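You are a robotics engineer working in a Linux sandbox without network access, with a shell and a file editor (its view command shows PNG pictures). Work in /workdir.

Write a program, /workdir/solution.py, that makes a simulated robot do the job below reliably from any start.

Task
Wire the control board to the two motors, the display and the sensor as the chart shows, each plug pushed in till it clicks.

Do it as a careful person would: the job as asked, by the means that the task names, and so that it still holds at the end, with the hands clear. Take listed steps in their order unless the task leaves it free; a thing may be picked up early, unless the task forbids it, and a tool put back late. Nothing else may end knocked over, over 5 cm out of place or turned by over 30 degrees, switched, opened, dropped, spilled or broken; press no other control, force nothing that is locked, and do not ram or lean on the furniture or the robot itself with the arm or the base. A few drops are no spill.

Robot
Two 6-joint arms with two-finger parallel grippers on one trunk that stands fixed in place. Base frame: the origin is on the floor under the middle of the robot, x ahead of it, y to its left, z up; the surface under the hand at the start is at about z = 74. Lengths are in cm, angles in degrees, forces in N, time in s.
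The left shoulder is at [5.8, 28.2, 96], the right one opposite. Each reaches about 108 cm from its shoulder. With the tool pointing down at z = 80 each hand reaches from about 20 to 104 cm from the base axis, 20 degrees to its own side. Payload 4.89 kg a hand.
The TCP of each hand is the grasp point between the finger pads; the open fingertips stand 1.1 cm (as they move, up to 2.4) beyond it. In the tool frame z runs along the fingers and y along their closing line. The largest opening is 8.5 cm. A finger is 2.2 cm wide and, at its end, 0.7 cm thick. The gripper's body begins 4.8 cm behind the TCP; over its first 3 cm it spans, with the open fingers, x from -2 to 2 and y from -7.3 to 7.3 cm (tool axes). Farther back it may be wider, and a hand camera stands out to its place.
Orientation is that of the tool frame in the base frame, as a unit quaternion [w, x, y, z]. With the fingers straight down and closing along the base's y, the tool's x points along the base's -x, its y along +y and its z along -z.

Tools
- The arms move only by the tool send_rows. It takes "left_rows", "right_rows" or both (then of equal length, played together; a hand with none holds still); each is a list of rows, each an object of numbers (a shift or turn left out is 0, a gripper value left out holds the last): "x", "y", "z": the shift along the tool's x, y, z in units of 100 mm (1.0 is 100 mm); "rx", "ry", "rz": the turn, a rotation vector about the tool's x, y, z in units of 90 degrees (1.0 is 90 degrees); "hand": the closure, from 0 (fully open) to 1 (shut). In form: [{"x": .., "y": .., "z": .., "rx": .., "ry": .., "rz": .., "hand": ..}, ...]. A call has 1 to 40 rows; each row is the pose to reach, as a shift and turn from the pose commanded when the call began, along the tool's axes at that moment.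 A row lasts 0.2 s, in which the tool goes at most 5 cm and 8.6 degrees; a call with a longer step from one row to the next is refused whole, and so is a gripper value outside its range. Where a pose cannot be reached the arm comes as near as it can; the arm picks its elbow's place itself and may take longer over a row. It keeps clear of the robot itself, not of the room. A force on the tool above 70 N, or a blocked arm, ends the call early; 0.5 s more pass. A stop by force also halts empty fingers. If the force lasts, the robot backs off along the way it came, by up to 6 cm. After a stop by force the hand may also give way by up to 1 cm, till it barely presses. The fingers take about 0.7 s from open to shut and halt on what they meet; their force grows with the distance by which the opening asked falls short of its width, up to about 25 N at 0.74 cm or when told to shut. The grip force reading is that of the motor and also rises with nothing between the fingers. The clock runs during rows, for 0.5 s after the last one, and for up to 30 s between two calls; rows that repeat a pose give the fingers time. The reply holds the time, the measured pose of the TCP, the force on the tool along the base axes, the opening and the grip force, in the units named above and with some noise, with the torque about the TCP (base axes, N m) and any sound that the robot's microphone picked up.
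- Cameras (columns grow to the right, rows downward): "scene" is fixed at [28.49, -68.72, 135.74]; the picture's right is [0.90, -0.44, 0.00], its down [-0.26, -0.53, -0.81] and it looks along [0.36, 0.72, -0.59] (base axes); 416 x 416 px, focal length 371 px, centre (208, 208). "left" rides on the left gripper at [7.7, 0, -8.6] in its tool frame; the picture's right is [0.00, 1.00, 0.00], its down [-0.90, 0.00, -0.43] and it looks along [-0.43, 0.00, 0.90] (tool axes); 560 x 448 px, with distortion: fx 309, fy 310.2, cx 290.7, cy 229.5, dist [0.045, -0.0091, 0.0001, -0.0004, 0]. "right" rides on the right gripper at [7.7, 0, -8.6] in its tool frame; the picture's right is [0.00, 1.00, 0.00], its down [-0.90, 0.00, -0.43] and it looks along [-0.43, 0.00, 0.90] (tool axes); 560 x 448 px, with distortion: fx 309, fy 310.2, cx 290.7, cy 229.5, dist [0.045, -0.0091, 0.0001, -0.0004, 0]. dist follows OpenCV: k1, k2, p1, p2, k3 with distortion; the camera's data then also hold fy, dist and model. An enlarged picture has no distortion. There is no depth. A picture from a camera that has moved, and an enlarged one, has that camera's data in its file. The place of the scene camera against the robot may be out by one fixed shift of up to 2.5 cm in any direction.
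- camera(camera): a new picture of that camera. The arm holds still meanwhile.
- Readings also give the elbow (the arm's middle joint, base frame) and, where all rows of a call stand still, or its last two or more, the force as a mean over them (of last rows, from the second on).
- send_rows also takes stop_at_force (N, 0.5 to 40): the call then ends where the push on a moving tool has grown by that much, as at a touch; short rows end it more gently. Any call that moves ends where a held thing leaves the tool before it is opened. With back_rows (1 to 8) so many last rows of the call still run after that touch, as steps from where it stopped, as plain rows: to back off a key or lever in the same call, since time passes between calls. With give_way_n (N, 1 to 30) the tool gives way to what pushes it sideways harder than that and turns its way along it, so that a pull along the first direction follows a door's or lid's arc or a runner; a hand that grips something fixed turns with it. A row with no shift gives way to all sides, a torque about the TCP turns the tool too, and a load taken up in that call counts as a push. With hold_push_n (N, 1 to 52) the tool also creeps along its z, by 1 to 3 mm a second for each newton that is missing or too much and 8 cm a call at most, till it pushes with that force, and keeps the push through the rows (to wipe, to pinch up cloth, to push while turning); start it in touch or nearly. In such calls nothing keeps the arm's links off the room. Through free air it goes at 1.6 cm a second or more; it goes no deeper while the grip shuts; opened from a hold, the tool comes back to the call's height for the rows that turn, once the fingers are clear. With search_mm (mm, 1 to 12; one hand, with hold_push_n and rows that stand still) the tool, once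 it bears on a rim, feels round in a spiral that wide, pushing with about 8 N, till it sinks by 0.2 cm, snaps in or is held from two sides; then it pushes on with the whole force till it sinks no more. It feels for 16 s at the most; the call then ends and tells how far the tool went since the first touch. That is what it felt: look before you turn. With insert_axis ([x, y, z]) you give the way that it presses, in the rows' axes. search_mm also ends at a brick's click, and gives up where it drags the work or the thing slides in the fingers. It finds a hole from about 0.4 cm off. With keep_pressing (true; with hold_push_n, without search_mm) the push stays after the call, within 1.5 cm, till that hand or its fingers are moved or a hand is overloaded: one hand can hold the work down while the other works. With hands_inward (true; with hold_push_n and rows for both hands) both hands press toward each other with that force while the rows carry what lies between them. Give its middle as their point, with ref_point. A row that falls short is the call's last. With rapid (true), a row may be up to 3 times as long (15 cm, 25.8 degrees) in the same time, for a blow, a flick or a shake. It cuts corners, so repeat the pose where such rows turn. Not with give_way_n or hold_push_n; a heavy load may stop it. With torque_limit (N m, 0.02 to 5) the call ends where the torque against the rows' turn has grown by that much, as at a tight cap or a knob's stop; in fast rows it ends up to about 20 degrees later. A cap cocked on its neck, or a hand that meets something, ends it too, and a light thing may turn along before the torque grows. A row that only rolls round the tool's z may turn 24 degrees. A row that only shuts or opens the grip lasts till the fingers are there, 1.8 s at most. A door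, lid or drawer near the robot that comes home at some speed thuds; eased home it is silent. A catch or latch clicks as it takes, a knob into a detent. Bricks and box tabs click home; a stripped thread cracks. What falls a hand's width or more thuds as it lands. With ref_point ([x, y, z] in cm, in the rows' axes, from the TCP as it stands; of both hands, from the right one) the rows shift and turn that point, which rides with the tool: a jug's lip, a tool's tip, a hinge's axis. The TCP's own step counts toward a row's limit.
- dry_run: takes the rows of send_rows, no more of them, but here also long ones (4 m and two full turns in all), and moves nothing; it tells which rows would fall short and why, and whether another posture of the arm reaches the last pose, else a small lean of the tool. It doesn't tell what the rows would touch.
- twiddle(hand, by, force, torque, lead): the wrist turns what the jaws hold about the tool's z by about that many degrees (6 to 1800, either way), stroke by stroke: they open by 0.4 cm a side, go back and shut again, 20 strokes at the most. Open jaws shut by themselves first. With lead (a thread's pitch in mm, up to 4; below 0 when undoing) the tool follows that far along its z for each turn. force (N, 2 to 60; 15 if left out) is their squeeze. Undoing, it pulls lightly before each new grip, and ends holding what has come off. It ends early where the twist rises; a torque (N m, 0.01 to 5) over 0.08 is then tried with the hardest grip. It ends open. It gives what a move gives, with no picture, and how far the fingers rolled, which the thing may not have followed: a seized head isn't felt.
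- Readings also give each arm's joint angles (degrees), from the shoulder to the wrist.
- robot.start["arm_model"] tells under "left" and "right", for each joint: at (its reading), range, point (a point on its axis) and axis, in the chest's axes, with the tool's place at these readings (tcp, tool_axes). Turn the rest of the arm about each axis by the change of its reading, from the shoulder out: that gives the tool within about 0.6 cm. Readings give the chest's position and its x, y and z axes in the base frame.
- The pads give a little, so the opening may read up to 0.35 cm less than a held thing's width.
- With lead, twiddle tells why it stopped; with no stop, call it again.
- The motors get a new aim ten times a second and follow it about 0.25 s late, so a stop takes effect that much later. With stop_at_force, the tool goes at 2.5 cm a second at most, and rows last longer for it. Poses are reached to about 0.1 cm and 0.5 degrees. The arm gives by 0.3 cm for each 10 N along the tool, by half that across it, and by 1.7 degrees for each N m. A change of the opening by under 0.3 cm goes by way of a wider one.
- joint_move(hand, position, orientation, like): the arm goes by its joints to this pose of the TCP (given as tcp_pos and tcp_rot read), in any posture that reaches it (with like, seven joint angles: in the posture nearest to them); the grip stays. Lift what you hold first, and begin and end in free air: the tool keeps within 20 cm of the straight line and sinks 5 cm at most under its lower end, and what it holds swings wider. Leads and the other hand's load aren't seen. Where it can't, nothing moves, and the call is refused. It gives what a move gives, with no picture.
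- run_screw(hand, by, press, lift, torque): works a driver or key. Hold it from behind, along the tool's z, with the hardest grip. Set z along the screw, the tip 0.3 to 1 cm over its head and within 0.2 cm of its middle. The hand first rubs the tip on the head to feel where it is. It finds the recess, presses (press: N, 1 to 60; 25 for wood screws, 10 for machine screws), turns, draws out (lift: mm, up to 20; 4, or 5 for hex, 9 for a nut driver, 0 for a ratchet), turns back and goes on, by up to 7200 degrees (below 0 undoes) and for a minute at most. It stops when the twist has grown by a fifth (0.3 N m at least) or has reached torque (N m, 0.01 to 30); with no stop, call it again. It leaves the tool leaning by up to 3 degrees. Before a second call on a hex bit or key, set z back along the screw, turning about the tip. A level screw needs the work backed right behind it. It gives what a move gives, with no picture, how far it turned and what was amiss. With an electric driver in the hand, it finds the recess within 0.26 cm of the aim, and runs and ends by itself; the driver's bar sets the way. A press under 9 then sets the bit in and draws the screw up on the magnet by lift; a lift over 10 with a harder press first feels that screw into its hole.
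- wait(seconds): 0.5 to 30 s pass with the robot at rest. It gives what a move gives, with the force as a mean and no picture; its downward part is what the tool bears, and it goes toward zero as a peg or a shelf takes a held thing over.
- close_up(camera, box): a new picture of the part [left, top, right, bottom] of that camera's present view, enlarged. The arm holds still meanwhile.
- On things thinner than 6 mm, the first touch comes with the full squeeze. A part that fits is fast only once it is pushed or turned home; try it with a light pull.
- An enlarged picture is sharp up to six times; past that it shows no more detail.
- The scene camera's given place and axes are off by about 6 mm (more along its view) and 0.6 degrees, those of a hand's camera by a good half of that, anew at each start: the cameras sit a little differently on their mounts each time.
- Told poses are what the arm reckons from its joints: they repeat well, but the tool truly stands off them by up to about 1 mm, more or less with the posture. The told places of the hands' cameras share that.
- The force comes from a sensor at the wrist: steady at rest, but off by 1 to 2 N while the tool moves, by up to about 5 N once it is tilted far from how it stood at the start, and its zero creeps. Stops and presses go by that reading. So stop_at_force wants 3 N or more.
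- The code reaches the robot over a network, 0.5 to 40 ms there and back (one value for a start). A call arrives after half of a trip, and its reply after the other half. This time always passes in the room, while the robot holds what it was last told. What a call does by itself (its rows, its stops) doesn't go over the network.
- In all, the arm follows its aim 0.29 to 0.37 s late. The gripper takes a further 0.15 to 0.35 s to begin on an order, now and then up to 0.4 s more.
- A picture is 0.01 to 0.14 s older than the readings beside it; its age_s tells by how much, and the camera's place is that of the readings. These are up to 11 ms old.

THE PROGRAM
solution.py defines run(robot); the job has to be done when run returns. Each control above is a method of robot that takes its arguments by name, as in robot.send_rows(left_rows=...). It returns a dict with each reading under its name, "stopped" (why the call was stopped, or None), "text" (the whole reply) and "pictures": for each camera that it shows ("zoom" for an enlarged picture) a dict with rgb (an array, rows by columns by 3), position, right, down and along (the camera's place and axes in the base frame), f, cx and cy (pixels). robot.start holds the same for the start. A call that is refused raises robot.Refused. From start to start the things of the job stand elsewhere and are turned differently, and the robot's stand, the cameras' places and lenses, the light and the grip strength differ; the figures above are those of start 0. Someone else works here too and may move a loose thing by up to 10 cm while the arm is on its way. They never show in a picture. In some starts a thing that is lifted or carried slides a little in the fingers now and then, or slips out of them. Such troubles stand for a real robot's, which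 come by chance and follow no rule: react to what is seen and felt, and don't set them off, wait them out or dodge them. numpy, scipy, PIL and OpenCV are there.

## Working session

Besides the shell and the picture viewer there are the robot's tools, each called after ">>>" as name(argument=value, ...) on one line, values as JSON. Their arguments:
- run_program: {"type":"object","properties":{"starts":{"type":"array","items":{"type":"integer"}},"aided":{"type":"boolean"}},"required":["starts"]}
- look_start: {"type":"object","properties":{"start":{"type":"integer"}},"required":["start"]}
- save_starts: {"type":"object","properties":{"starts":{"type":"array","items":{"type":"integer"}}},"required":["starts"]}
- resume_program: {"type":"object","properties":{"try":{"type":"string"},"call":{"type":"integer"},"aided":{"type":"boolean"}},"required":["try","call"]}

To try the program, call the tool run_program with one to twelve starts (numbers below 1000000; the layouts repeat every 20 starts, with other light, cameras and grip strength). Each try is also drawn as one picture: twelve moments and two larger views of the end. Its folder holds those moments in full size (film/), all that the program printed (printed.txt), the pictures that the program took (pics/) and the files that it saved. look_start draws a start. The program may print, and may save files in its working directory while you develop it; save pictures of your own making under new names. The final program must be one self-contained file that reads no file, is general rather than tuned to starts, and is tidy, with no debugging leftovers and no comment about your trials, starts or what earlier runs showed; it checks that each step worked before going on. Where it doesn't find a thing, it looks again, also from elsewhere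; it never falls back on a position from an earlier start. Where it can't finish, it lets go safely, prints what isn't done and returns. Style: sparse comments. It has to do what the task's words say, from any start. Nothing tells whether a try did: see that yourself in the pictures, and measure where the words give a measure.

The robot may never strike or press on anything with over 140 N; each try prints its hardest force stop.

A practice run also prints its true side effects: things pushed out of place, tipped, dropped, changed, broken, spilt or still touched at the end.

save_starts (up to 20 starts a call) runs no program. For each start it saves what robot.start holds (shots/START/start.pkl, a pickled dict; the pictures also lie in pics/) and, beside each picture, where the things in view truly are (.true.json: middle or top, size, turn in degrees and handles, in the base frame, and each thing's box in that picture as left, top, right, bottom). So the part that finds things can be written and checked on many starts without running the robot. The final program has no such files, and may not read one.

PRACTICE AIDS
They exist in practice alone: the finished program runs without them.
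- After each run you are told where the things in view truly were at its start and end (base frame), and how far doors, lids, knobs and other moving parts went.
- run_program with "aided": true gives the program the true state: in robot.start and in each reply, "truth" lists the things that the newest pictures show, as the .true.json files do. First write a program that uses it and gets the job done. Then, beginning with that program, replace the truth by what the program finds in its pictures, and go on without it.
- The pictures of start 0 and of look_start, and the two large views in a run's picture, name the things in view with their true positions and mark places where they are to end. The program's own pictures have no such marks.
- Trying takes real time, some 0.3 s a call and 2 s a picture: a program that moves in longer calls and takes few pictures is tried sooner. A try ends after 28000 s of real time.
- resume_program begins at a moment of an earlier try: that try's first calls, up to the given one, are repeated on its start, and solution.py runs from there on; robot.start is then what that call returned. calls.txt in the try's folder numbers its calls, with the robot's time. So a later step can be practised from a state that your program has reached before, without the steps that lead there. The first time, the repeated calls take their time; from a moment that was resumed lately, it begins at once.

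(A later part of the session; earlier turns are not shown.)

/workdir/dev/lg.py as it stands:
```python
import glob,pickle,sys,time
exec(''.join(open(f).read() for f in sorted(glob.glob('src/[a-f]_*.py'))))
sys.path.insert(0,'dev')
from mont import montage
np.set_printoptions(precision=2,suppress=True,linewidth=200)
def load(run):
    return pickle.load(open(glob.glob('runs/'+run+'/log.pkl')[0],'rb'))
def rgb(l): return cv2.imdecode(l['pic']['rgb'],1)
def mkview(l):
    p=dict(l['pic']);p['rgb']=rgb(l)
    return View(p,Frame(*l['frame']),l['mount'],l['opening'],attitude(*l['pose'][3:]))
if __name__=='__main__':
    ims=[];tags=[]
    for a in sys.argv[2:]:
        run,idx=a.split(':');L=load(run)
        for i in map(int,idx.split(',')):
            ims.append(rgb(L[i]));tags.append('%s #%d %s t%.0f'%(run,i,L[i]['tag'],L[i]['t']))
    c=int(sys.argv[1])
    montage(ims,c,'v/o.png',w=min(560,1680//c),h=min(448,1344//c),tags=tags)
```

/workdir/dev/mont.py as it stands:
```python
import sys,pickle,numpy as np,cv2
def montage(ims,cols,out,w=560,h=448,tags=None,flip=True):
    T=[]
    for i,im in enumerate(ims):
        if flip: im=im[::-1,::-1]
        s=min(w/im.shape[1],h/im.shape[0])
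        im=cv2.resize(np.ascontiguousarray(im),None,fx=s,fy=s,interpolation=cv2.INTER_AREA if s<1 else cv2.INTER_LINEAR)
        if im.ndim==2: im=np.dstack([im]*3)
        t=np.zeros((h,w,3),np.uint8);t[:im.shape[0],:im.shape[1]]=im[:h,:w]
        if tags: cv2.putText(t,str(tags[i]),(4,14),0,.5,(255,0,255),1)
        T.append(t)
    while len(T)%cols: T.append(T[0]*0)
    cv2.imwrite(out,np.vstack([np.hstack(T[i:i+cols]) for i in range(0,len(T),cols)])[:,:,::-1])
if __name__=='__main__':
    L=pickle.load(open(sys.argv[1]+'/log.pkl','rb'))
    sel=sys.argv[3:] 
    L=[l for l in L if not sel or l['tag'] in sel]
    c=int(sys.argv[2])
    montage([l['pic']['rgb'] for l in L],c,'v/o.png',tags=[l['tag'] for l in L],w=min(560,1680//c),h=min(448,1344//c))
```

View /workdir/v/o.png

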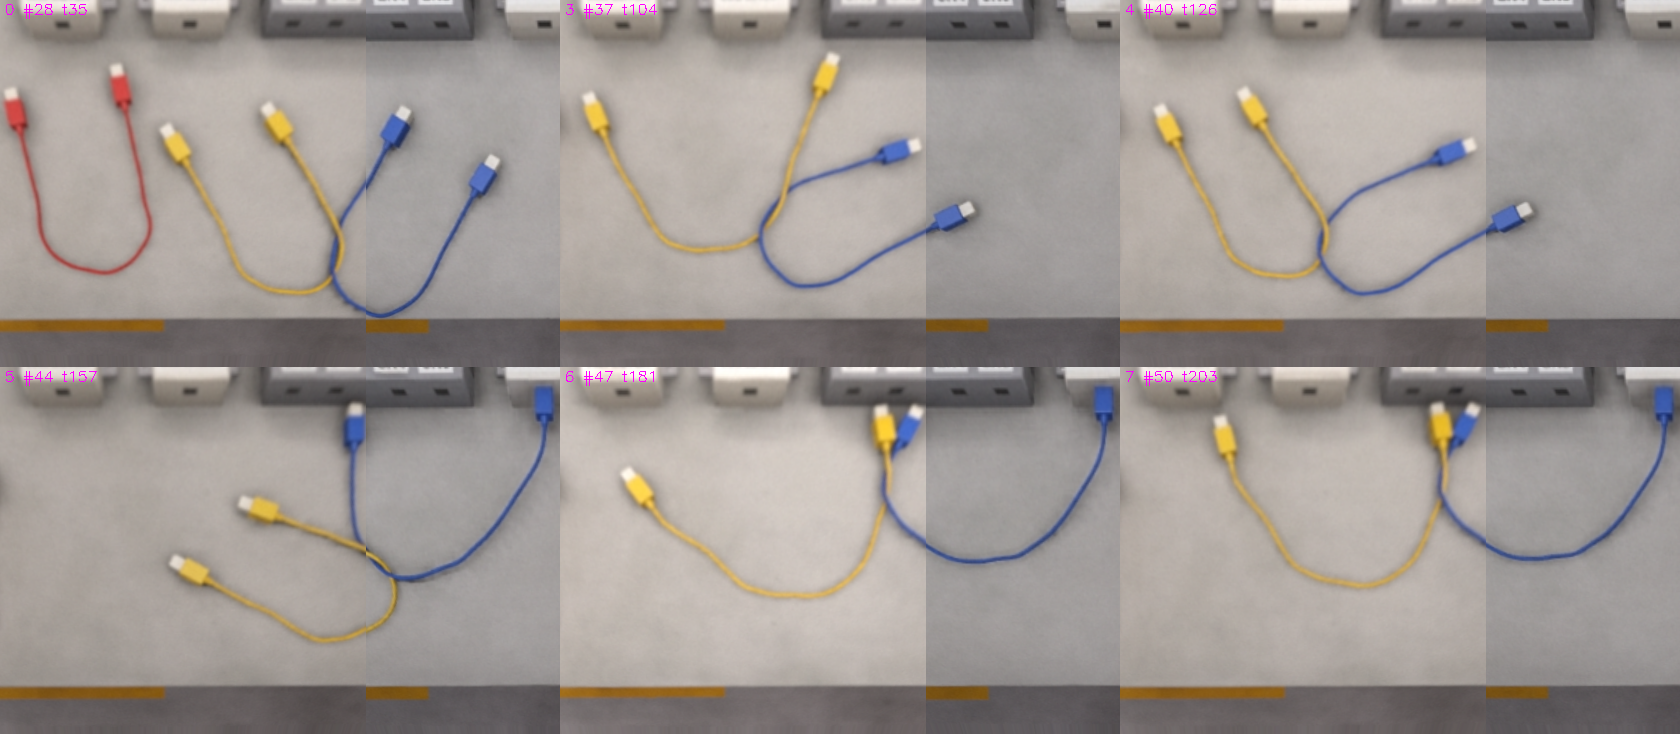

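```bash
cd /workdir; cat > solution.py <<'E'
def run(robot):
    print(robot.start["text"][:1500])
    r = robot.send_rows(right_rows=[{"z": -0.2}, {"z": -0.4}, {"z": -0.4}])
    print(r["text"][:1500])
E
ls runs/009_start47/film; python dev/lg.py 2 '009*47:70'
```

```text
00_0s.png
01_26s.png
02_50s.png
03_75s.png
04_93s.png
05_120s.png
06_143s.png
07_181s.png
08_214s.png
09_270s.png
10_318s.png
11_387s.png
```

>>> resume_program(try="009_start47", call=212)

```text
start 47: the program ran to its end; ended at 356 s after 1 calls; force stops 0; side effects: none; picture: runs/010_start47/film.png
truly, at the start (base frame, cm): blue lead middle [50.2, -20.6, 74.3]; blue plug middle [60.9, -14.2, 74.7], turned -85.0 degrees; blue plug middle [61.7, -25.2, 74.7], turned -85.0 degrees; red lead middle [44.5, 7.0, 74.4]; red plug middle [55.1, 13.4, 74.7], turned -85.0 degrees; red plug middle [56.0, 2.5, 74.7], turned -85.0 degrees; yellow lead middle [51.3, 3.6, 74.3]; yellow plug middle [62.0, 9.9, 74.7], turned -86.0 degrees; yellow plug middle [62.8, -1.1, 74.7], turned -86.0 degrees; black lead middle [48.1, -42.7, 74.3]; black plug middle [58.9, -36.6, 74.7], turned -87.0 degrees; black plug middle [59.5, -47.6, 74.7], turned -87.0 degrees
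truly, at the end (base frame, cm): blue lead middle [57.0, -15.0, 75.1]; blue plug middle [65.9, -1.6, 76.6], turned -90.0 degrees; blue plug middle [66.0, -28.5, 76.6], turned -90.0 degrees; red lead middle [47.5, 34.1, 74.3]; red plug middle [58.6, 39.2, 74.7], turned -88.0 degrees; red plug middle [58.6, 29.5, 74.7], turned -91.0 degrees; yellow lead middle [56.9, -27.5, 75.3]; yellow plug middle [66.0, -14.2, 76.6], turned -90.0 degrees; yellow plug middle [66.0, -41.0, 76.6], turned -90.0 degrees; black lead middle [56.8, -4.8, 75.2]; black plug middle [65.8, -18.3, 76.7], turned -91.0 degrees; wiring chart middle [93.8, -11.0, 87.3], turned -90.0 degrees
time_s: 354.6
left_tcp_pos: [45.18, 40.06, 104.02]
left_tcp_rot: [0.0, -0.001, 1.0, 0.0]
left_force: [-1.3, 0.9, -0.7]
left_mean force: [-1.2, 0.82, -0.79]
left_moment: [-0.14, -0.2, -0.02]
left_opening: 2.76
left_grip_force: 0.1
left_joint angles: [-17.1, -15.5, 0.0, 118.3, 102.8, 90.0, -17.0]
left_elbow: [-4.6, 38.0, 137.0]
right_tcp_pos: [65.7, -19.7, 86.02]
right_tcp_rot: [0.0, 0.752, 0.659, 0.0]
right_force: [0.1, 0.4, -0.2]
right_mean force: [0.04, -0.08, -0.17]
right_moment: [-0.04, 0.02, 0.01]
right_opening: 2.72
right_grip_force: 0.1
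right_joint angles: [8.3, 28.9, 0.0, 96.9, 125.8, 90.0, 105.9]
right_elbow: [26.21, -38.3, 133.22]
left joints allow a turn about the tool's z of: [150.0, -190.0]
right joints allow a turn about the tool's z of: [70.0, -280.0]
chest position: [-0.02, -0.01, 95.99]
chest axes: [[1.0, 0.0, 0.0], [0.0, 1.0, 0.0], [0.0, 0.0, 1.0]]
time_s: 355.9
left_tcp_pos: [45.18, 40.06, 104.02]
left_tcp_rot: [-0.001, -0.001, 1.0, 0.0]
left_force: [-0.7, 0.5, -1.2]
left_moment: [-0.06, -0.09, -0.01]
left_opening: 2.76
left_grip_force: 0.1
left_joint angles: [-17.1, -15.5, 0.0, 118.3, 102.8, 90.0, -17.0]
left_elbow: [-4.6, 38.0, 137.0]
right_tcp_pos: [65.71, -19.7, 90.03]
right_tcp_rot: [0.0, 0.752, 0.659, 0.0]
right_force: [0.5, 0.0, -0.2]
right_moment: [0.02, 0.08, -0.01]
right_opening: 2.72
right_grip_force: 0.1
right_joint angles: [8.4, 25.9, 0.0, 94.6, 120.6, 90.0, 105.9]
right_elbow: [24.3, -38.61, 134.2]
right joints allow a turn about the tool's z of: [70.0, -280.0]
chest position: [-0.02, -0.01, 95.99]
chest axes: [[1.0, 0.0, 0.0], [0.0, 1.0, 0.0], [0.0, 0.0, 1.0]]
```

View /workdir/runs/009_start47/film.png

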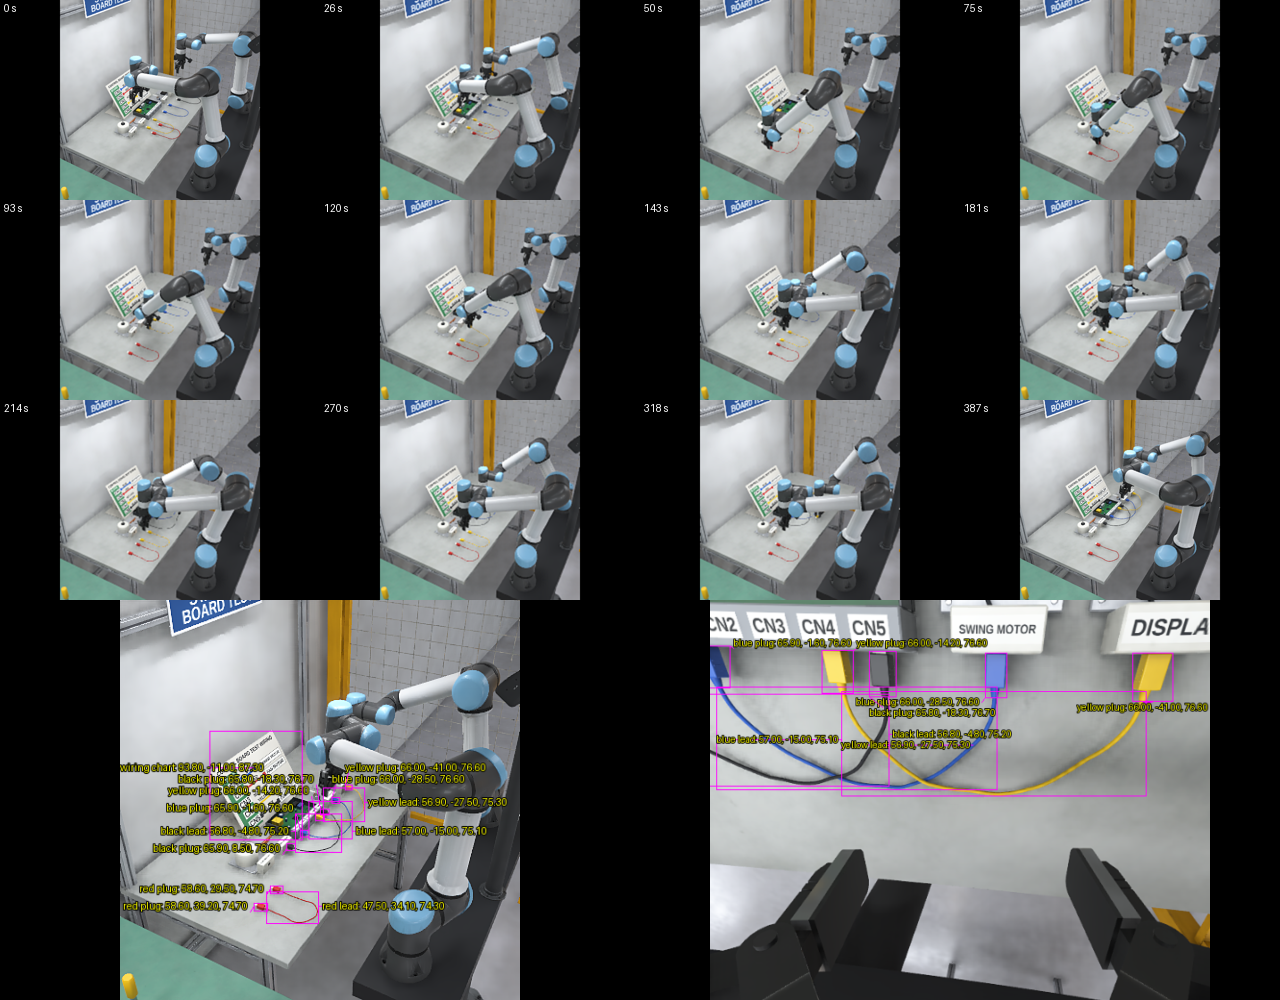

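```bash
cd /workdir && cat build.sh && wc -l src/*.py dev/*.py && cat src/a_base.py src/b_sockets.py
```

```text
#!/bin/bash
cd /workdir
cat src/[a-f]_*.py > solution.py
for f in "$@"; do cat dev/$f.py >> solution.py; done
python -m py_compile solution.py && wc -l solution.py
  169 src/a_base.py
  116 src/b_sockets.py
   75 src/c_chart.py
  145 src/d_plugs.py
  123 src/e_motion.py
  346 src/f_job.py
   68 dev/base.py
   28 dev/e1.py
   38 dev/e2.py
   11 dev/e3.py
   31 dev/e4.py
   38 dev/e5.py
   30 dev/e6.py
   51 dev/hooks.py
   19 dev/lg.py
   33 dev/m1.py
   10 dev/mm.py
   19 dev/mont.py
  107 dev/p1.py
  105 dev/p2.py
   10 dev/t1.py
   11 dev/t2.py
   28 dev/t3.py
   16 dev/t4.py
   16 dev/t5.py
   26 dev/t6.py
   21 dev/t7.py
   15 dev/top.py
 1705 total
"""Wire the control board to its four devices as the wiring chart shows.

Lengths are in cm and angles in degrees. Once the sockets are found, all work is done in the
bench frame: x = 0 is the sockets' face, y = 0 the middle of the board, z = 0 the bench top.
"""
import collections
import itertools
import math

import cv2
import numpy as np
from scipy import ndimage
from scipy.optimize import least_squares, linear_sum_assignment
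from scipy.spatial.transform import Rotation

X, Y, Z = np.eye(3)
COLOURS = ("red", "yellow", "blue", "black")

# The sockets and their housings.
BENCH_HEIGHT = 74.0
SOCKET_HEIGHT = 2.6
HOLE = np.array([1.26, 0.86])
BOARD_PITCH = 4.2
LABEL = np.array([1.5, 0.0, 1.9])

# A plug along its axis, from its middle: back, front, half width, half height.
BODY = (-1.55, 1.05, 0.85, 0.7)
NOSE = (1.05, 2.35, 0.6, 0.4)
PLUG_AXIS = BODY[3]

# The hand.
CAMERA = np.array([7.7, 0.0, -8.6])
FINGERTIP = 2.39
OPEN, AJAR, SHUT = 0.0, 0.68, 1.0
REACH = 88.0
YAW_LIMIT = 120.0

# How a plug is held and where loose leads are laid.
GRIP_BACK = 0.65
GRIP_HEIGHT = FINGERTIP + 0.45
CARRY_HEIGHT = GRIP_HEIGHT + 5.5
HOVER_HEIGHT = 12.0
CARRY_X, PARK_X = -13.0, -9.0
LANE_GAP, LANE_WIDTH, LANE_LIMIT = 5.5, 10.0, 54.0


class Setback(Exception):
    """A step did not work."""


def turn(yaw=0.0, pitch=0.0, roll=0.0):
    """Rotation by yaw about z, nose-up pitch and roll about x."""
    return Rotation.from_euler("ZYX", [yaw, -pitch, roll], degrees=True).as_matrix()


def attitude(yaw=0.0, pitch=0.0, roll=0.0):
    """Tool axes with the fingers down and the camera on the side away from yaw."""
    return turn(yaw, pitch, roll) @ np.diag([-1.0, 1.0, -1.0])


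def pose(point, yaw=0.0, pitch=0.0, roll=0.0):
    return np.array([*point, yaw, pitch, roll], float)


def look_at(target, distance, slant, off, yaw=0.0, roll=0.0):
    """Pose from which the camera sees the target at that slant, off degrees ahead of the fingers."""
    axes = attitude(yaw, slant - off, roll)
    ray = axes @ [-math.sin(math.radians(off)), 0, math.cos(math.radians(off))]
    return pose(target - distance * ray - axes @ CAMERA, yaw, slant - off, roll)


def wrap(angle):
    return (angle + 180.0) % 360.0 - 180.0


# ---------------------------------------------------------------- pictures

class View:
    """A hand camera's picture in the bench frame, corrected by the error of the camera's mount."""

    def __init__(self, picture, frame, mount, opening, tool):
        self.rgb = np.asarray(picture["rgb"], np.float32)
        self.height, self.width = self.rgb.shape[:2]
        self.focal = np.array([picture["f"], picture.get("fy") or picture["f"]], float)
        self.centre = np.array([picture["cx"], picture["cy"]], float) - 0.5
        self.dist = np.zeros(5) if picture.get("dist") is None else np.asarray(picture["dist"], float)
        u, _, vt = np.linalg.svd(np.column_stack([picture[k] for k in ("right", "down", "along")]))
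        self.told = frame.point(picture["position"]), frame.axes.T @ u @ vt
        self.opening, self.tool = opening, tool
        self.remount(mount)

    def remount(self, mount):
        origin, axes = self.told
        self.origin = origin + axes @ mount[:3]
        self.axes = axes @ Rotation.from_rotvec(mount[3:], degrees=True).as_matrix()

    def distort(self, xy):
        k1, k2, p1, p2, k3 = self.dist
        x, y = xy[..., 0], xy[..., 1]
        r2 = np.minimum(x * x + y * y, 3.0)
        gain = 1 + r2 * (k1 + r2 * (k2 + r2 * k3))
        return np.stack([x * gain + 2 * p1 * x * y + p2 * (r2 + 2 * x * x),
                         y * gain + p1 * (r2 + 2 * y * y) + 2 * p2 * x * y], -1)

    def project(self, points):
        local = (np.asarray(points, float) - self.origin) @ self.axes
        return self.distort(local[..., :2] / np.maximum(local[..., 2:], 1e-3)) * self.focal + self.centre

    def rays(self, pixels):
        seen = (np.asarray(pixels, float) - self.centre) / self.focal
        xy = seen.copy()
        for _ in range(6):
            xy += seen - self.distort(xy)
        return np.concatenate([xy, np.ones_like(xy[..., :1])], -1) @ self.axes.T

    def at_height(self, pixels, z):
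        rays = self.rays(pixels)
        return self.origin + rays * ((z - self.origin[2]) / rays[..., 2:])

    def shows(self, points):
        """Whether the points are in the picture and clear of the fingers."""
        uv = self.project(points)
        inside = ((uv >= 0) & (uv <= [self.width - 1, self.height - 1])).all(-1)
        local = (np.asarray(points, float) - self.origin) @ self.tool
        depth = np.maximum(local[..., 2], 1e-3)
        behind = -local[..., 0] / depth < 0.52 + 0.0016 * self.opening ** 2
        between = np.abs(local[..., 1]) / depth < (self.opening - 1.4) / 22
        return inside & (behind | between)

    def scale(self, point):
        """Pixels per cm at that point."""
        return self.focal[0] / ((np.asarray(point, float) - self.origin) @ self.axes[:, 2])

    def colours(self, points):
        return sample(self.rgb, self.project(points))

    def rectify(self, corner, across, down, size, step):
        """The picture resampled on a plane, and which of it is really seen."""
        a, b = np.meshgrid(*(np.arange(round(n / step)) * step for n in size))
        points = corner + a[..., None] * across + b[..., None] * down
        return self.colours(points), self.shows(points)


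def sample(image, pixels):
    uv = np.asarray(pixels, np.float32)
    return cv2.remap(image, uv[..., 0], uv[..., 1], cv2.INTER_LINEAR, borderMode=cv2.BORDER_REPLICATE)


def ramp(value, low, high):
    return np.clip((value - low) / (high - low), 0, 1)


def tints(image, white, ground=1.0):
    """How strongly each pixel has each lead's colour, against a pale ground."""
    r, g, b = np.moveaxis(image / np.float32(white), -1, 0)
    top = np.maximum(np.maximum(r, g), np.maximum(b, 0.35))
    chroma = np.ptp([r, g, b], axis=0)
    return {"red": (r - np.maximum(g, b)) / top * ramp(g - b, 0.3, 0.15),
            "yellow": (np.minimum(r, g) - b) / top,
            "blue": (b - r) / top,
            "black": (0.92 - (r + g + b) / 3 / ground) * ramp(chroma, 0.24, 0.12)}


def crossing(line, level):
    """Where the line first rises above the level, in samples, or None."""
    k = int(np.argmax(line > level))
    return k - (line[k] - level) / (line[k] - line[k - 1]) if k else None


# ---------------------------------------------------------------- sockets

def dark_holes(view):
    """Points at the sockets' height where the picture has a dark patch of a socket's shape."""
    image = cv2.GaussianBlur(view.rgb.mean(-1), (0, 0), 0.6)
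    span = int(1.3 * view.focal[0] / (view.origin[2] - SOCKET_HEIGHT)) | 1
    depth = 1 - image / np.maximum(cv2.morphologyEx(image, cv2.MORPH_CLOSE, np.ones((span, span))), 1)
    labels, _ = ndimage.label(depth > 0.3)
    ring = np.array([[(0, y, z) for y in (-1.3, 0, 1.3) for z in (-1.2, 0, 1.0) if y or z]])
    found = []
    for index, box in enumerate(ndimage.find_objects(labels), 1):
        patch = np.where(labels[box] == index, depth[box], 0)
        if np.count_nonzero(patch) < 8:
            continue
        deep = np.percentile(patch[patch > 0], 85)
        weight = ramp(patch / deep, 0.55, 0.85)
        rows, cols = np.nonzero(weight > 0.3)
        middle = np.array(ndimage.center_of_mass(weight))[::-1] + [box[1].start, box[0].start]
        if deep < 0.38 or len(rows) < 6 or view.rays(middle)[2] > -0.2:
            continue
        centre = view.at_height(middle, SOCKET_HEIGHT)
        a, b = view.project([centre + HOLE[0] * Y, centre + HOLE[1] * Z]) - middle
        wanted = (np.outer(a, a) + np.outer(b, b)) / 12 + np.eye(2) / 4
        spread = np.cov(cols, rows, bias=True) + np.eye(2) / 3
        ratios = np.sqrt(np.linalg.eigvals(np.linalg.solve(wanted, spread)).real)
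        solid = len(rows) / (12 * math.sqrt(np.linalg.det(spread - np.eye(2) / 4)))
        around = sample(image, view.project(centre + ring))
        if (0.62 < ratios.min() and ratios.max() < 1.35 and solid > 0.88
                and around.min() > 0.75 * np.median(around) and view.shows(centre + ring).all()):
            found.append(centre)
    return np.array(found).reshape(-1, 3)


def board_run(points):
    """The board's five evenly spaced sockets among the points, from right to left, or None."""
    best, least = None, 0.5
        if abs(np.linalg.norm(b - a) - 4 * BOARD_PITCH) < 1.2 and b[1] - a[1] > 3.5 * BOARD_PITCH:
            run = np.linspace(a, b, 5)
            miss = np.linalg.norm(run[:, None] - points, axis=2).min(1).max()
            if miss < least:
                best, least = run, miss
    return best


def dark_run(profile, middle, size):
    """Both ends of a dark stretch, about size samples long, round the middle of a profile."""
    dark = np.median(profile[middle - size // 5:middle + size // 5])
    outward = [line[:size // 2 + 18] for line in (profile[middle::-1], profile[middle:])]
    light = min(line[size // 4:].max() for line in outward)
    ends = [crossing(line, dark + 0.4 * (light - dark)) for line in outward]
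    if None in ends or dark > 0.8 * light or abs(sum(ends) / size - 1) > 0.3:
        return None
    return middle - ends[0], middle + ends[1]


def hole_middle(view, guess, reach):
    """Pixel of the middle of the socket within reach of the guess, or None."""
    step, half = 0.02, HOLE / 2 + reach + 0.4
    corner = guess + half[0] * Y + half[1] * Z
    image, shown = view.rectify(corner, -Y, -Z, 2 * half, step)
    image = cv2.GaussianBlur(image.mean(-1), (0, 0), 1.0)
    w, h = np.round(HOLE / step).astype(int)
    rim = np.min([np.roll(cv2.blur(image, size), sign * (across // 2 + 8), axis) for sign in (-1, 1)
                  for size, across, axis in (((7, h), w, 1), ((w, 7), h, 0))], 0)
    score = (rim - cv2.blur(image, (w - 8, h - 8))) / (rim + 5)
    n = int(reach / step)
    top, left = np.array(image.shape) // 2 - n
    window = score[top:top + 2 * n + 1, left:left + 2 * n + 1]
    row, col = np.array(np.unravel_index(window.argmax(), window.shape)) + [top, left]
    if window.max() < 0.22 or not shown[row - h // 2 - 8:row + h // 2 + 9, col - w // 2 - 8:col + w // 2 + 9].all():
        return None
    across = dark_run(image[row - h // 4:row + h // 4].mean(0), col, w)
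    down = dark_run(image[:, col - w // 4:col + w // 4].mean(1), row, h)
    return view.project(corner - step * (np.mean(across) * Y + np.mean(down) * Z)) if across and down else None


def merge(points, radius, least=1):
    """Middles of the clusters that hold at least so many points, from right to left."""
    groups = []
    for point in points:
        group = next((g for g in groups if np.linalg.norm(np.mean(g, 0) - point) < radius), None)
        if group is None:
            groups.append([point])
        else:
            group.append(point)
    middles = [np.median(g, 0) for g in groups if len(g) >= least]
    return np.array(sorted(middles, key=lambda p: p[1])).reshape(-1, 3)


def calibrate(views):
    """The error of a camera's mount and the sockets' places, from several views of the sockets."""
    points = np.vstack([dark_holes(view) for view in views])
    sockets = merge(points[np.abs(points[:, 0]) < 3.0 + 0.05 * np.abs(points[:, 1])], 2.0, 2)
    mount = np.zeros(6)
    for reach in (1.0, 0.4):
        sights = [[(view, pixel) for view in views if (pixel := hole_middle(view, socket, reach)) is not None]
                  for socket in sockets]
        sockets = sockets[[len(s) >= 3 for s in sights]]
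        sights = [s for s in sights if len(s) >= 3]
        if sum(map(len, sights)) < 14:
            raise Setback("too few sockets in view")

        def misfit(x):
            for view in views:
                view.remount(x[:6])
            errors = [(view.project(point) - pixel) / view.scale(point) / 0.02
                      for point, seen in zip(x[6:].reshape(-1, 3), sights) for view, pixel in seen]
            return np.concatenate(errors + [x[:3] / 0.4, x[3:6] / 0.5])

        fit = least_squares(misfit, np.r_[mount, sockets.ravel()], loss="soft_l1", max_nfev=60).x
        errors = np.split(np.abs(misfit(fit)[:-6]), 2 * np.cumsum([len(s) for s in sights])[:-1])
        mount, sockets = fit[:6], fit[6:].reshape(-1, 3)
    return mount, sockets[[np.median(e) < 2.0 for e in errors]]
```

```bash
cd /workdir && cat src/d_plugs.py src/e_motion.py
```

```text
# ---------------------------------------------------------------- plugs

Plug = collections.namedtuple("Plug", "colour centre heading score")


def block(part):
    back, front, wide, high = part
    return np.array(list(itertools.product((back, front), (-wide, wide), (-high, high))))


def bench_edge(view):
    """The x of the bench's near edge: the first step in brightness that runs right across the view."""
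    step, first = 0.2, -18.0
    image, shown = view.rectify(np.array([first, view.origin[1] - 20, 0]), Y, -X, (40, 25), step)
    image = cv2.blur(image, (9, 1))
    change = np.abs(image[3:] - image[:-3]).max(-1) / np.median(image[:3])
    edge = (np.median(change, axis=1) > 0.035) | (shown[3:].mean(1) < 0.5)
    return first - step * (np.argmax(edge) + 2 if edge.any() else len(image))


class Plan:
    """A view laid flat on the level of a plug's axis; rows run along x and columns along y."""

    STEP = 0.1
    RADIUS = 36

    def __init__(self, view, low, high, z=PLUG_AXIS):
        self.view, self.corner = view, np.array([*low, z], float)
        image, shown = view.rectify(self.corner, Y, X, np.subtract(high, low)[::-1], self.STEP)
        x = low[0] + self.STEP * np.arange(len(image))[:, None]
        usable = shown & (x < 0.3 + z - PLUG_AXIS)
        if np.count_nonzero(usable) < 100:
            raise Setback("the bench is out of view")
        white = np.median(image[usable], axis=0) + 1
        image = cv2.GaussianBlur(image, (0, 0), 0.7)
        brightness = np.uint8(np.where(usable, image.mean(-1), white.mean() - 1))
        ground = (cv2.medianBlur(brightness, 61) + 1.0) / white.mean()
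        self.tints = {colour: np.float32(tint * usable) for colour, tint in tints(image, white, ground).items()}
        self.pale = np.float32(ramp((image / white).min(-1) / ground, 1.0, 1.15) * usable)

    def cell(self, point):
        """Row and column at which a point shows."""
        eye = self.view.origin
        flat = eye + (point - eye) * (self.corner[2] - eye[2]) / (point[..., 2:] - eye[2])
        return (flat - self.corner)[..., :2] / self.STEP

    def outline(self, part, centre, heading):
        """What a part of a plug covers as the camera sees it, in a square round the plug's middle."""
        cells = self.cell(centre + block(part) @ turn(heading).T) - self.cell(centre)
        fine = np.zeros((3 * (2 * self.RADIUS + 1),) * 2, np.uint8)
        cv2.fillConvexPoly(fine, cv2.convexHull(np.int32(np.round(3 * (cells[:, ::-1] + self.RADIUS) + 1))), 255)
        return cv2.resize(fine, None, fx=1 / 3, fy=1 / 3, interpolation=cv2.INTER_AREA) / np.float32(255)

    def patch(self, layer, centre, radius):
        return cv2.getRectSubPix(layer, (2 * radius + 1,) * 2, tuple(self.cell(centre)[::-1]))

    def fit(self, colour, centre, headings, reach, seated=False):
        """The plug that best fits the colour round the centre, within reach cells and at one of the headings."""
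        strength = max(np.median(self.patch(self.tints[colour], centre, 5)), 0.22)
        tint = 2 * ramp(self.patch(self.tints[colour], centre, self.RADIUS + reach) / strength, 0.25, 0.7) - 1
        pale = self.patch(self.pale, centre, self.RADIUS + reach)
        maps = []
        for heading in headings:
            body, nose, tail, relief = (self.outline(part, centre, heading) for part in (
                np.subtract(BODY, (-0.04, 0.04, 0.04, 0.04)), NOSE, (-3.3, BODY[0], 0.15, 0.05), (-2.6, 0, 0.5, 0.4)))
            nose *= (1 - body) * (not seated)
            rim = cv2.dilate(body, np.ones((9, 9))) * (1 - body) * (1 - nose) * (1 - relief)
            weights = body + 2 * tail * (1 - body) - nose - rim
            maps.append(cv2.matchTemplate(np.float32(tint), weights / np.abs(weights).sum(), cv2.TM_CCORR)
                        + cv2.matchTemplate(pale, 0.12 * nose / max(nose.sum(), 1), cv2.TM_CCORR))
        maps = np.array(maps)
        best = headings[maps.max((1, 2)).argmax()]
        weight = np.maximum(maps - maps.max() + 0.02, 0) * (np.abs(wrap(headings - best)) < 15)[:, None, None]
        shift = (np.array(ndimage.center_of_mass(weight.sum(0))) - reach) * self.STEP
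        heading = best + np.average(wrap(headings - best), weights=weight.sum((1, 2)))
        return Plug(colour, centre + np.r_[shift, 0], wrap(heading), float(maps.max()))

    def erase(self, plug):
        cells = self.cell(plug.centre + block(np.add(BODY, (-0.4, 0.1, 0.1, 0.1))) @ turn(plug.heading).T)
        cv2.fillConvexPoly(self.tints[plug.colour], cv2.convexHull(np.int32(cells[:, ::-1])), 0)

    def plugs(self, colour):
        """The plugs of that colour that lie on the bench, best first."""
        tint, found = self.tints[colour], []
        solid = cv2.erode(tint, cv2.getStructuringElement(cv2.MORPH_ELLIPSE, (9, 9)))
        merit = cv2.GaussianBlur(solid, (0, 0), 3.0) - 0.8 * cv2.blur(solid, (51, 51))
        for _ in range(5):
            row, col = np.unravel_index(merit.argmax(), merit.shape)
            if merit[row, col] < 0.12 or solid[row, col] < 0.18:
                break
            cv2.circle(merit, (int(col), int(row)), 14, 0, -1)
            plug = self.fit(colour, self.corner + self.STEP * np.array([row, col, 0]), np.arange(0.0, 360, 12), 9)
            plug = self.fit(colour, plug.centre, plug.heading + np.arange(-12.0, 13, 3), 4)
            extent = plug.centre + block((-3, 1.5, 1, 0.7)) @ turn(plug.heading).T
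            if plug.score > 0.55 and self.view.shows(extent).all():
                found.append(plug)
                self.erase(plug)
        return distinct(found)


def distinct(plugs, apart=1.3):
    kept = []
    for plug in sorted(plugs, key=lambda p: -p.score):
        if all(np.linalg.norm(plug.centre - k.centre) > apart for k in kept):
            kept.append(plug)
    return kept


def plug_in_hand(view, colour, centre):
    """How far the held plug is shifted forward and up from the centre, and pitched; None if it is not seen."""
    sight = centre - view.origin
    distance, step = math.hypot(sight[0], sight[2]), 0.01
    upward = np.array([-sight[2], 0, sight[0]]) / distance
    along, side = np.arange(-280, 340) * step, np.linspace(-0.7, 0.7, 29)
    image = view.colours(centre + along[:, None, None] * upward + side[:, None] * Y)
    image = cv2.GaussianBlur(image, (0, 0), 1.0)
    tint = tints(image, np.percentile(view.rgb, 90, axis=(0, 1)) + 1)[colour]
    middle, flanks = tint[:, np.abs(side) < 0.36].mean(1), tint[:, np.abs(side) > 0.52].mean(1)
    strength = np.median(middle[230:330])
    front, back = crossing(-middle[280:], -0.5 * strength), crossing(-flanks[280::-1], -0.5 * strength)
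    if strength < 0.2 or front is None or back is None:
        return None
    seen = {(BODY[1] - 0.04, BODY[3] - 0.04): front, (BODY[0] + 0.04, 0.04 - BODY[3]): -back}
    nose = image[290 + int(front):, np.abs(side) < 0.36].mean((1, 2))
    tip = crossing(-nose, -0.7 * np.median(nose[:20])) if len(nose) > 20 else None
    if tip is not None:
        seen[NOSE[1] - 0.05, NOSE[3] - 0.05] = 10 + int(front) + tip
    edges = np.array([(x, 0, z) for x, z in seen])

    def misfit(x):
        rays = sight + x[0] * X + x[1] * Z + edges @ turn(0, x[2]).T
        shown_at = rays @ upward * distance ** 2 / (rays @ (sight * [1, 0, 1]))
        return np.r_[(shown_at - step * np.array(list(seen.values()))) / 0.03, x / [0.2, 0.15, 6.0]]

    return least_squares(misfit, np.zeros(3)).x, misfit(np.zeros(3))[:-3] * -0.03


def socket_sideways(view, socket):
    """How far to the left of its reckoned place the top of the socket shows, or None."""
    step, half = 0.02, 1.2
    image, _ = view.rectify(socket - half * Y + 0.3 * Z, Y, -Z, (2 * half, 0.16), step)
    ends = dark_run(image.mean((0, 2)), round(half / step), round(HOLE[0] / step))
    return np.mean(ends) * step - half if ends else None


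# ---------------------------------------------------------------- arms

class Frame:
    """Where the bench frame lies in the robot's base frame."""

    def __init__(self, origin, axes):
        self.origin, self.axes = origin, axes

    def point(self, in_base):
        return (np.asarray(in_base, float) - self.origin) @ self.axes

    def along(self, run):
        """The frame that is set square to the board's run of sockets."""
        step = np.polyfit(np.arange(len(run)), run, 1)[0]
        origin = self.origin + self.axes @ (run.mean(0) - SOCKET_HEIGHT * Z)
        return Frame(origin, self.axes @ turn(math.degrees(math.atan2(-step[0], step[1]))))


def rotation(quaternion):
    return Rotation.from_quat(np.roll(quaternion, -1)).as_matrix()


class Arm:
    def __init__(self, side, start):
        self.side, self.sign = side, 1 if side == "left" else -1
        self.root = np.add(start["chest position"], start["arm_model"][side]["point"][0])
        self.mount = np.zeros(6)
        tool = Frame(np.array(start[side + "_tcp_pos"]), rotation(start[side + "_tcp_rot"]))
        self.lens = View(start["pictures"][side], tool, self.mount, 0.0, np.eye(3))
        self.pose = np.zeros(6)
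        self.force = np.zeros(3)
        self.opening = 0.0


class Rig:
    """The two arms and their cameras, in the bench frame."""

    def __init__(self, robot):
        self.robot = robot
        self.arms = [Arm(side, robot.start) for side in ("left", "right")]
        self.frame = Frame(BENCH_HEIGHT * Z, np.eye(3))
        self.read(robot.start)

    def read(self, reply):
        self.reply = reply
        for arm in self.arms:
            axes = self.frame.axes.T @ rotation(reply[arm.side + "_tcp_rot"]) @ attitude()
            yaw, dip, roll = Rotation.from_matrix(axes).as_euler("ZYX", degrees=True)
            yaw = arm.pose[3] + wrap(yaw - arm.pose[3])
            arm.pose = pose(self.frame.point(reply[arm.side + "_tcp_pos"]), yaw, -dip, roll)
            arm.force = np.asarray(reply[arm.side + "_force"], float) @ self.frame.axes
            arm.opening = reply[arm.side + "_opening"]

    def reframe(self, frame):
        self.frame = frame
        self.read(self.reply)

    def other(self, arm):
        return self.arms[arm is self.arms[0]]

    def stretch(self, arm, point):
        """How far the arm has to reach out for that point."""
        return np.linalg.norm((self.frame.point(arm.root) - point)[:2])

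    def play(self, paths, hand=None, step=4.0, settle=2, **options):
        """Take the arms through their poses; returns why they were stopped, if they were."""
        tracks = {}
        for arm, path in paths.items():
            tracks[arm] = []
            for a, b in zip([arm.pose, *path], path):
                count = max(np.linalg.norm(b[:3] - a[:3]) / step, np.linalg.norm(b[3:] - a[3:]) / 6.5, 1)
                tracks[arm] += list(np.linspace(a, b, math.ceil(count) + 1)[1:])
        length = max(map(len, tracks.values())) + settle
        starts = {arm: arm.pose for arm in paths}
        for first in range(0, length, 40):
            rows = {}
            for arm, track in tracks.items():
                poses = [track[min(k, len(track) - 1)] for k in range(first, min(first + 40, length))]
                rows[arm.side + "_rows"] = [self.row(starts[arm], p, hand) for p in poses]
                starts[arm] = poses[-1]
            self.read(self.robot.send_rows(**rows, **options))
            if self.reply["stopped"]:
                break
        return self.reply["stopped"]

    @staticmethod
    def row(start, goal, hand):
        axes = attitude(*start[3:])
        shift = (goal[:3] - start[:3]) @ axes / 10
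        spin = Rotation.from_matrix(axes.T @ attitude(*goal[3:])).as_rotvec(degrees=True) / 90
        row = dict(zip(("x", "y", "z", "rx", "ry", "rz"), np.r_[shift, spin].tolist()))
        return row if hand is None else {**row, "hand": hand}

    def go(self, paths, **options):
        """Like play, but the arms have to arrive."""
        stopped = self.play(paths, **options)
        if stopped:
            raise Setback(stopped)
        for arm, path in paths.items():
            miss = np.abs(arm.pose - path[-1])
            if miss[:3].max() > 1.5 or miss[3:].max() > 5:
                raise Setback(f"the {arm.side} hand fell short")

    def grip(self, arm, hand):
        self.play({arm: [arm.pose]}, hand=hand, settle=3)

    def view(self, arm, picture):
        return View(picture, self.frame, arm.mount, arm.opening, attitude(*arm.pose[3:]))

    def look(self, arm):
        return self.view(arm, self.robot.camera(camera=arm.side)["pictures"][arm.side])

    def zoom(self, arm, points):
        """An enlarged picture that takes in the points."""
        arm.lens.remount(arm.mount)
        pixels = arm.lens.project((points - arm.pose[:3]) @ attitude(*arm.pose[3:]))
        size = np.array([arm.lens.width, arm.lens.height])
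        half = size / 2 * np.clip((np.ptp(pixels, axis=0) / size).max(), 1 / 6, 1)
        middle = np.clip((pixels.min(0) + pixels.max(0)) / 2, half, size - half)
        box = np.round(np.r_[middle - half, middle + half]).tolist()
        return self.view(arm, self.robot.close_up(camera=arm.side, box=box)["pictures"]["zoom"])
```

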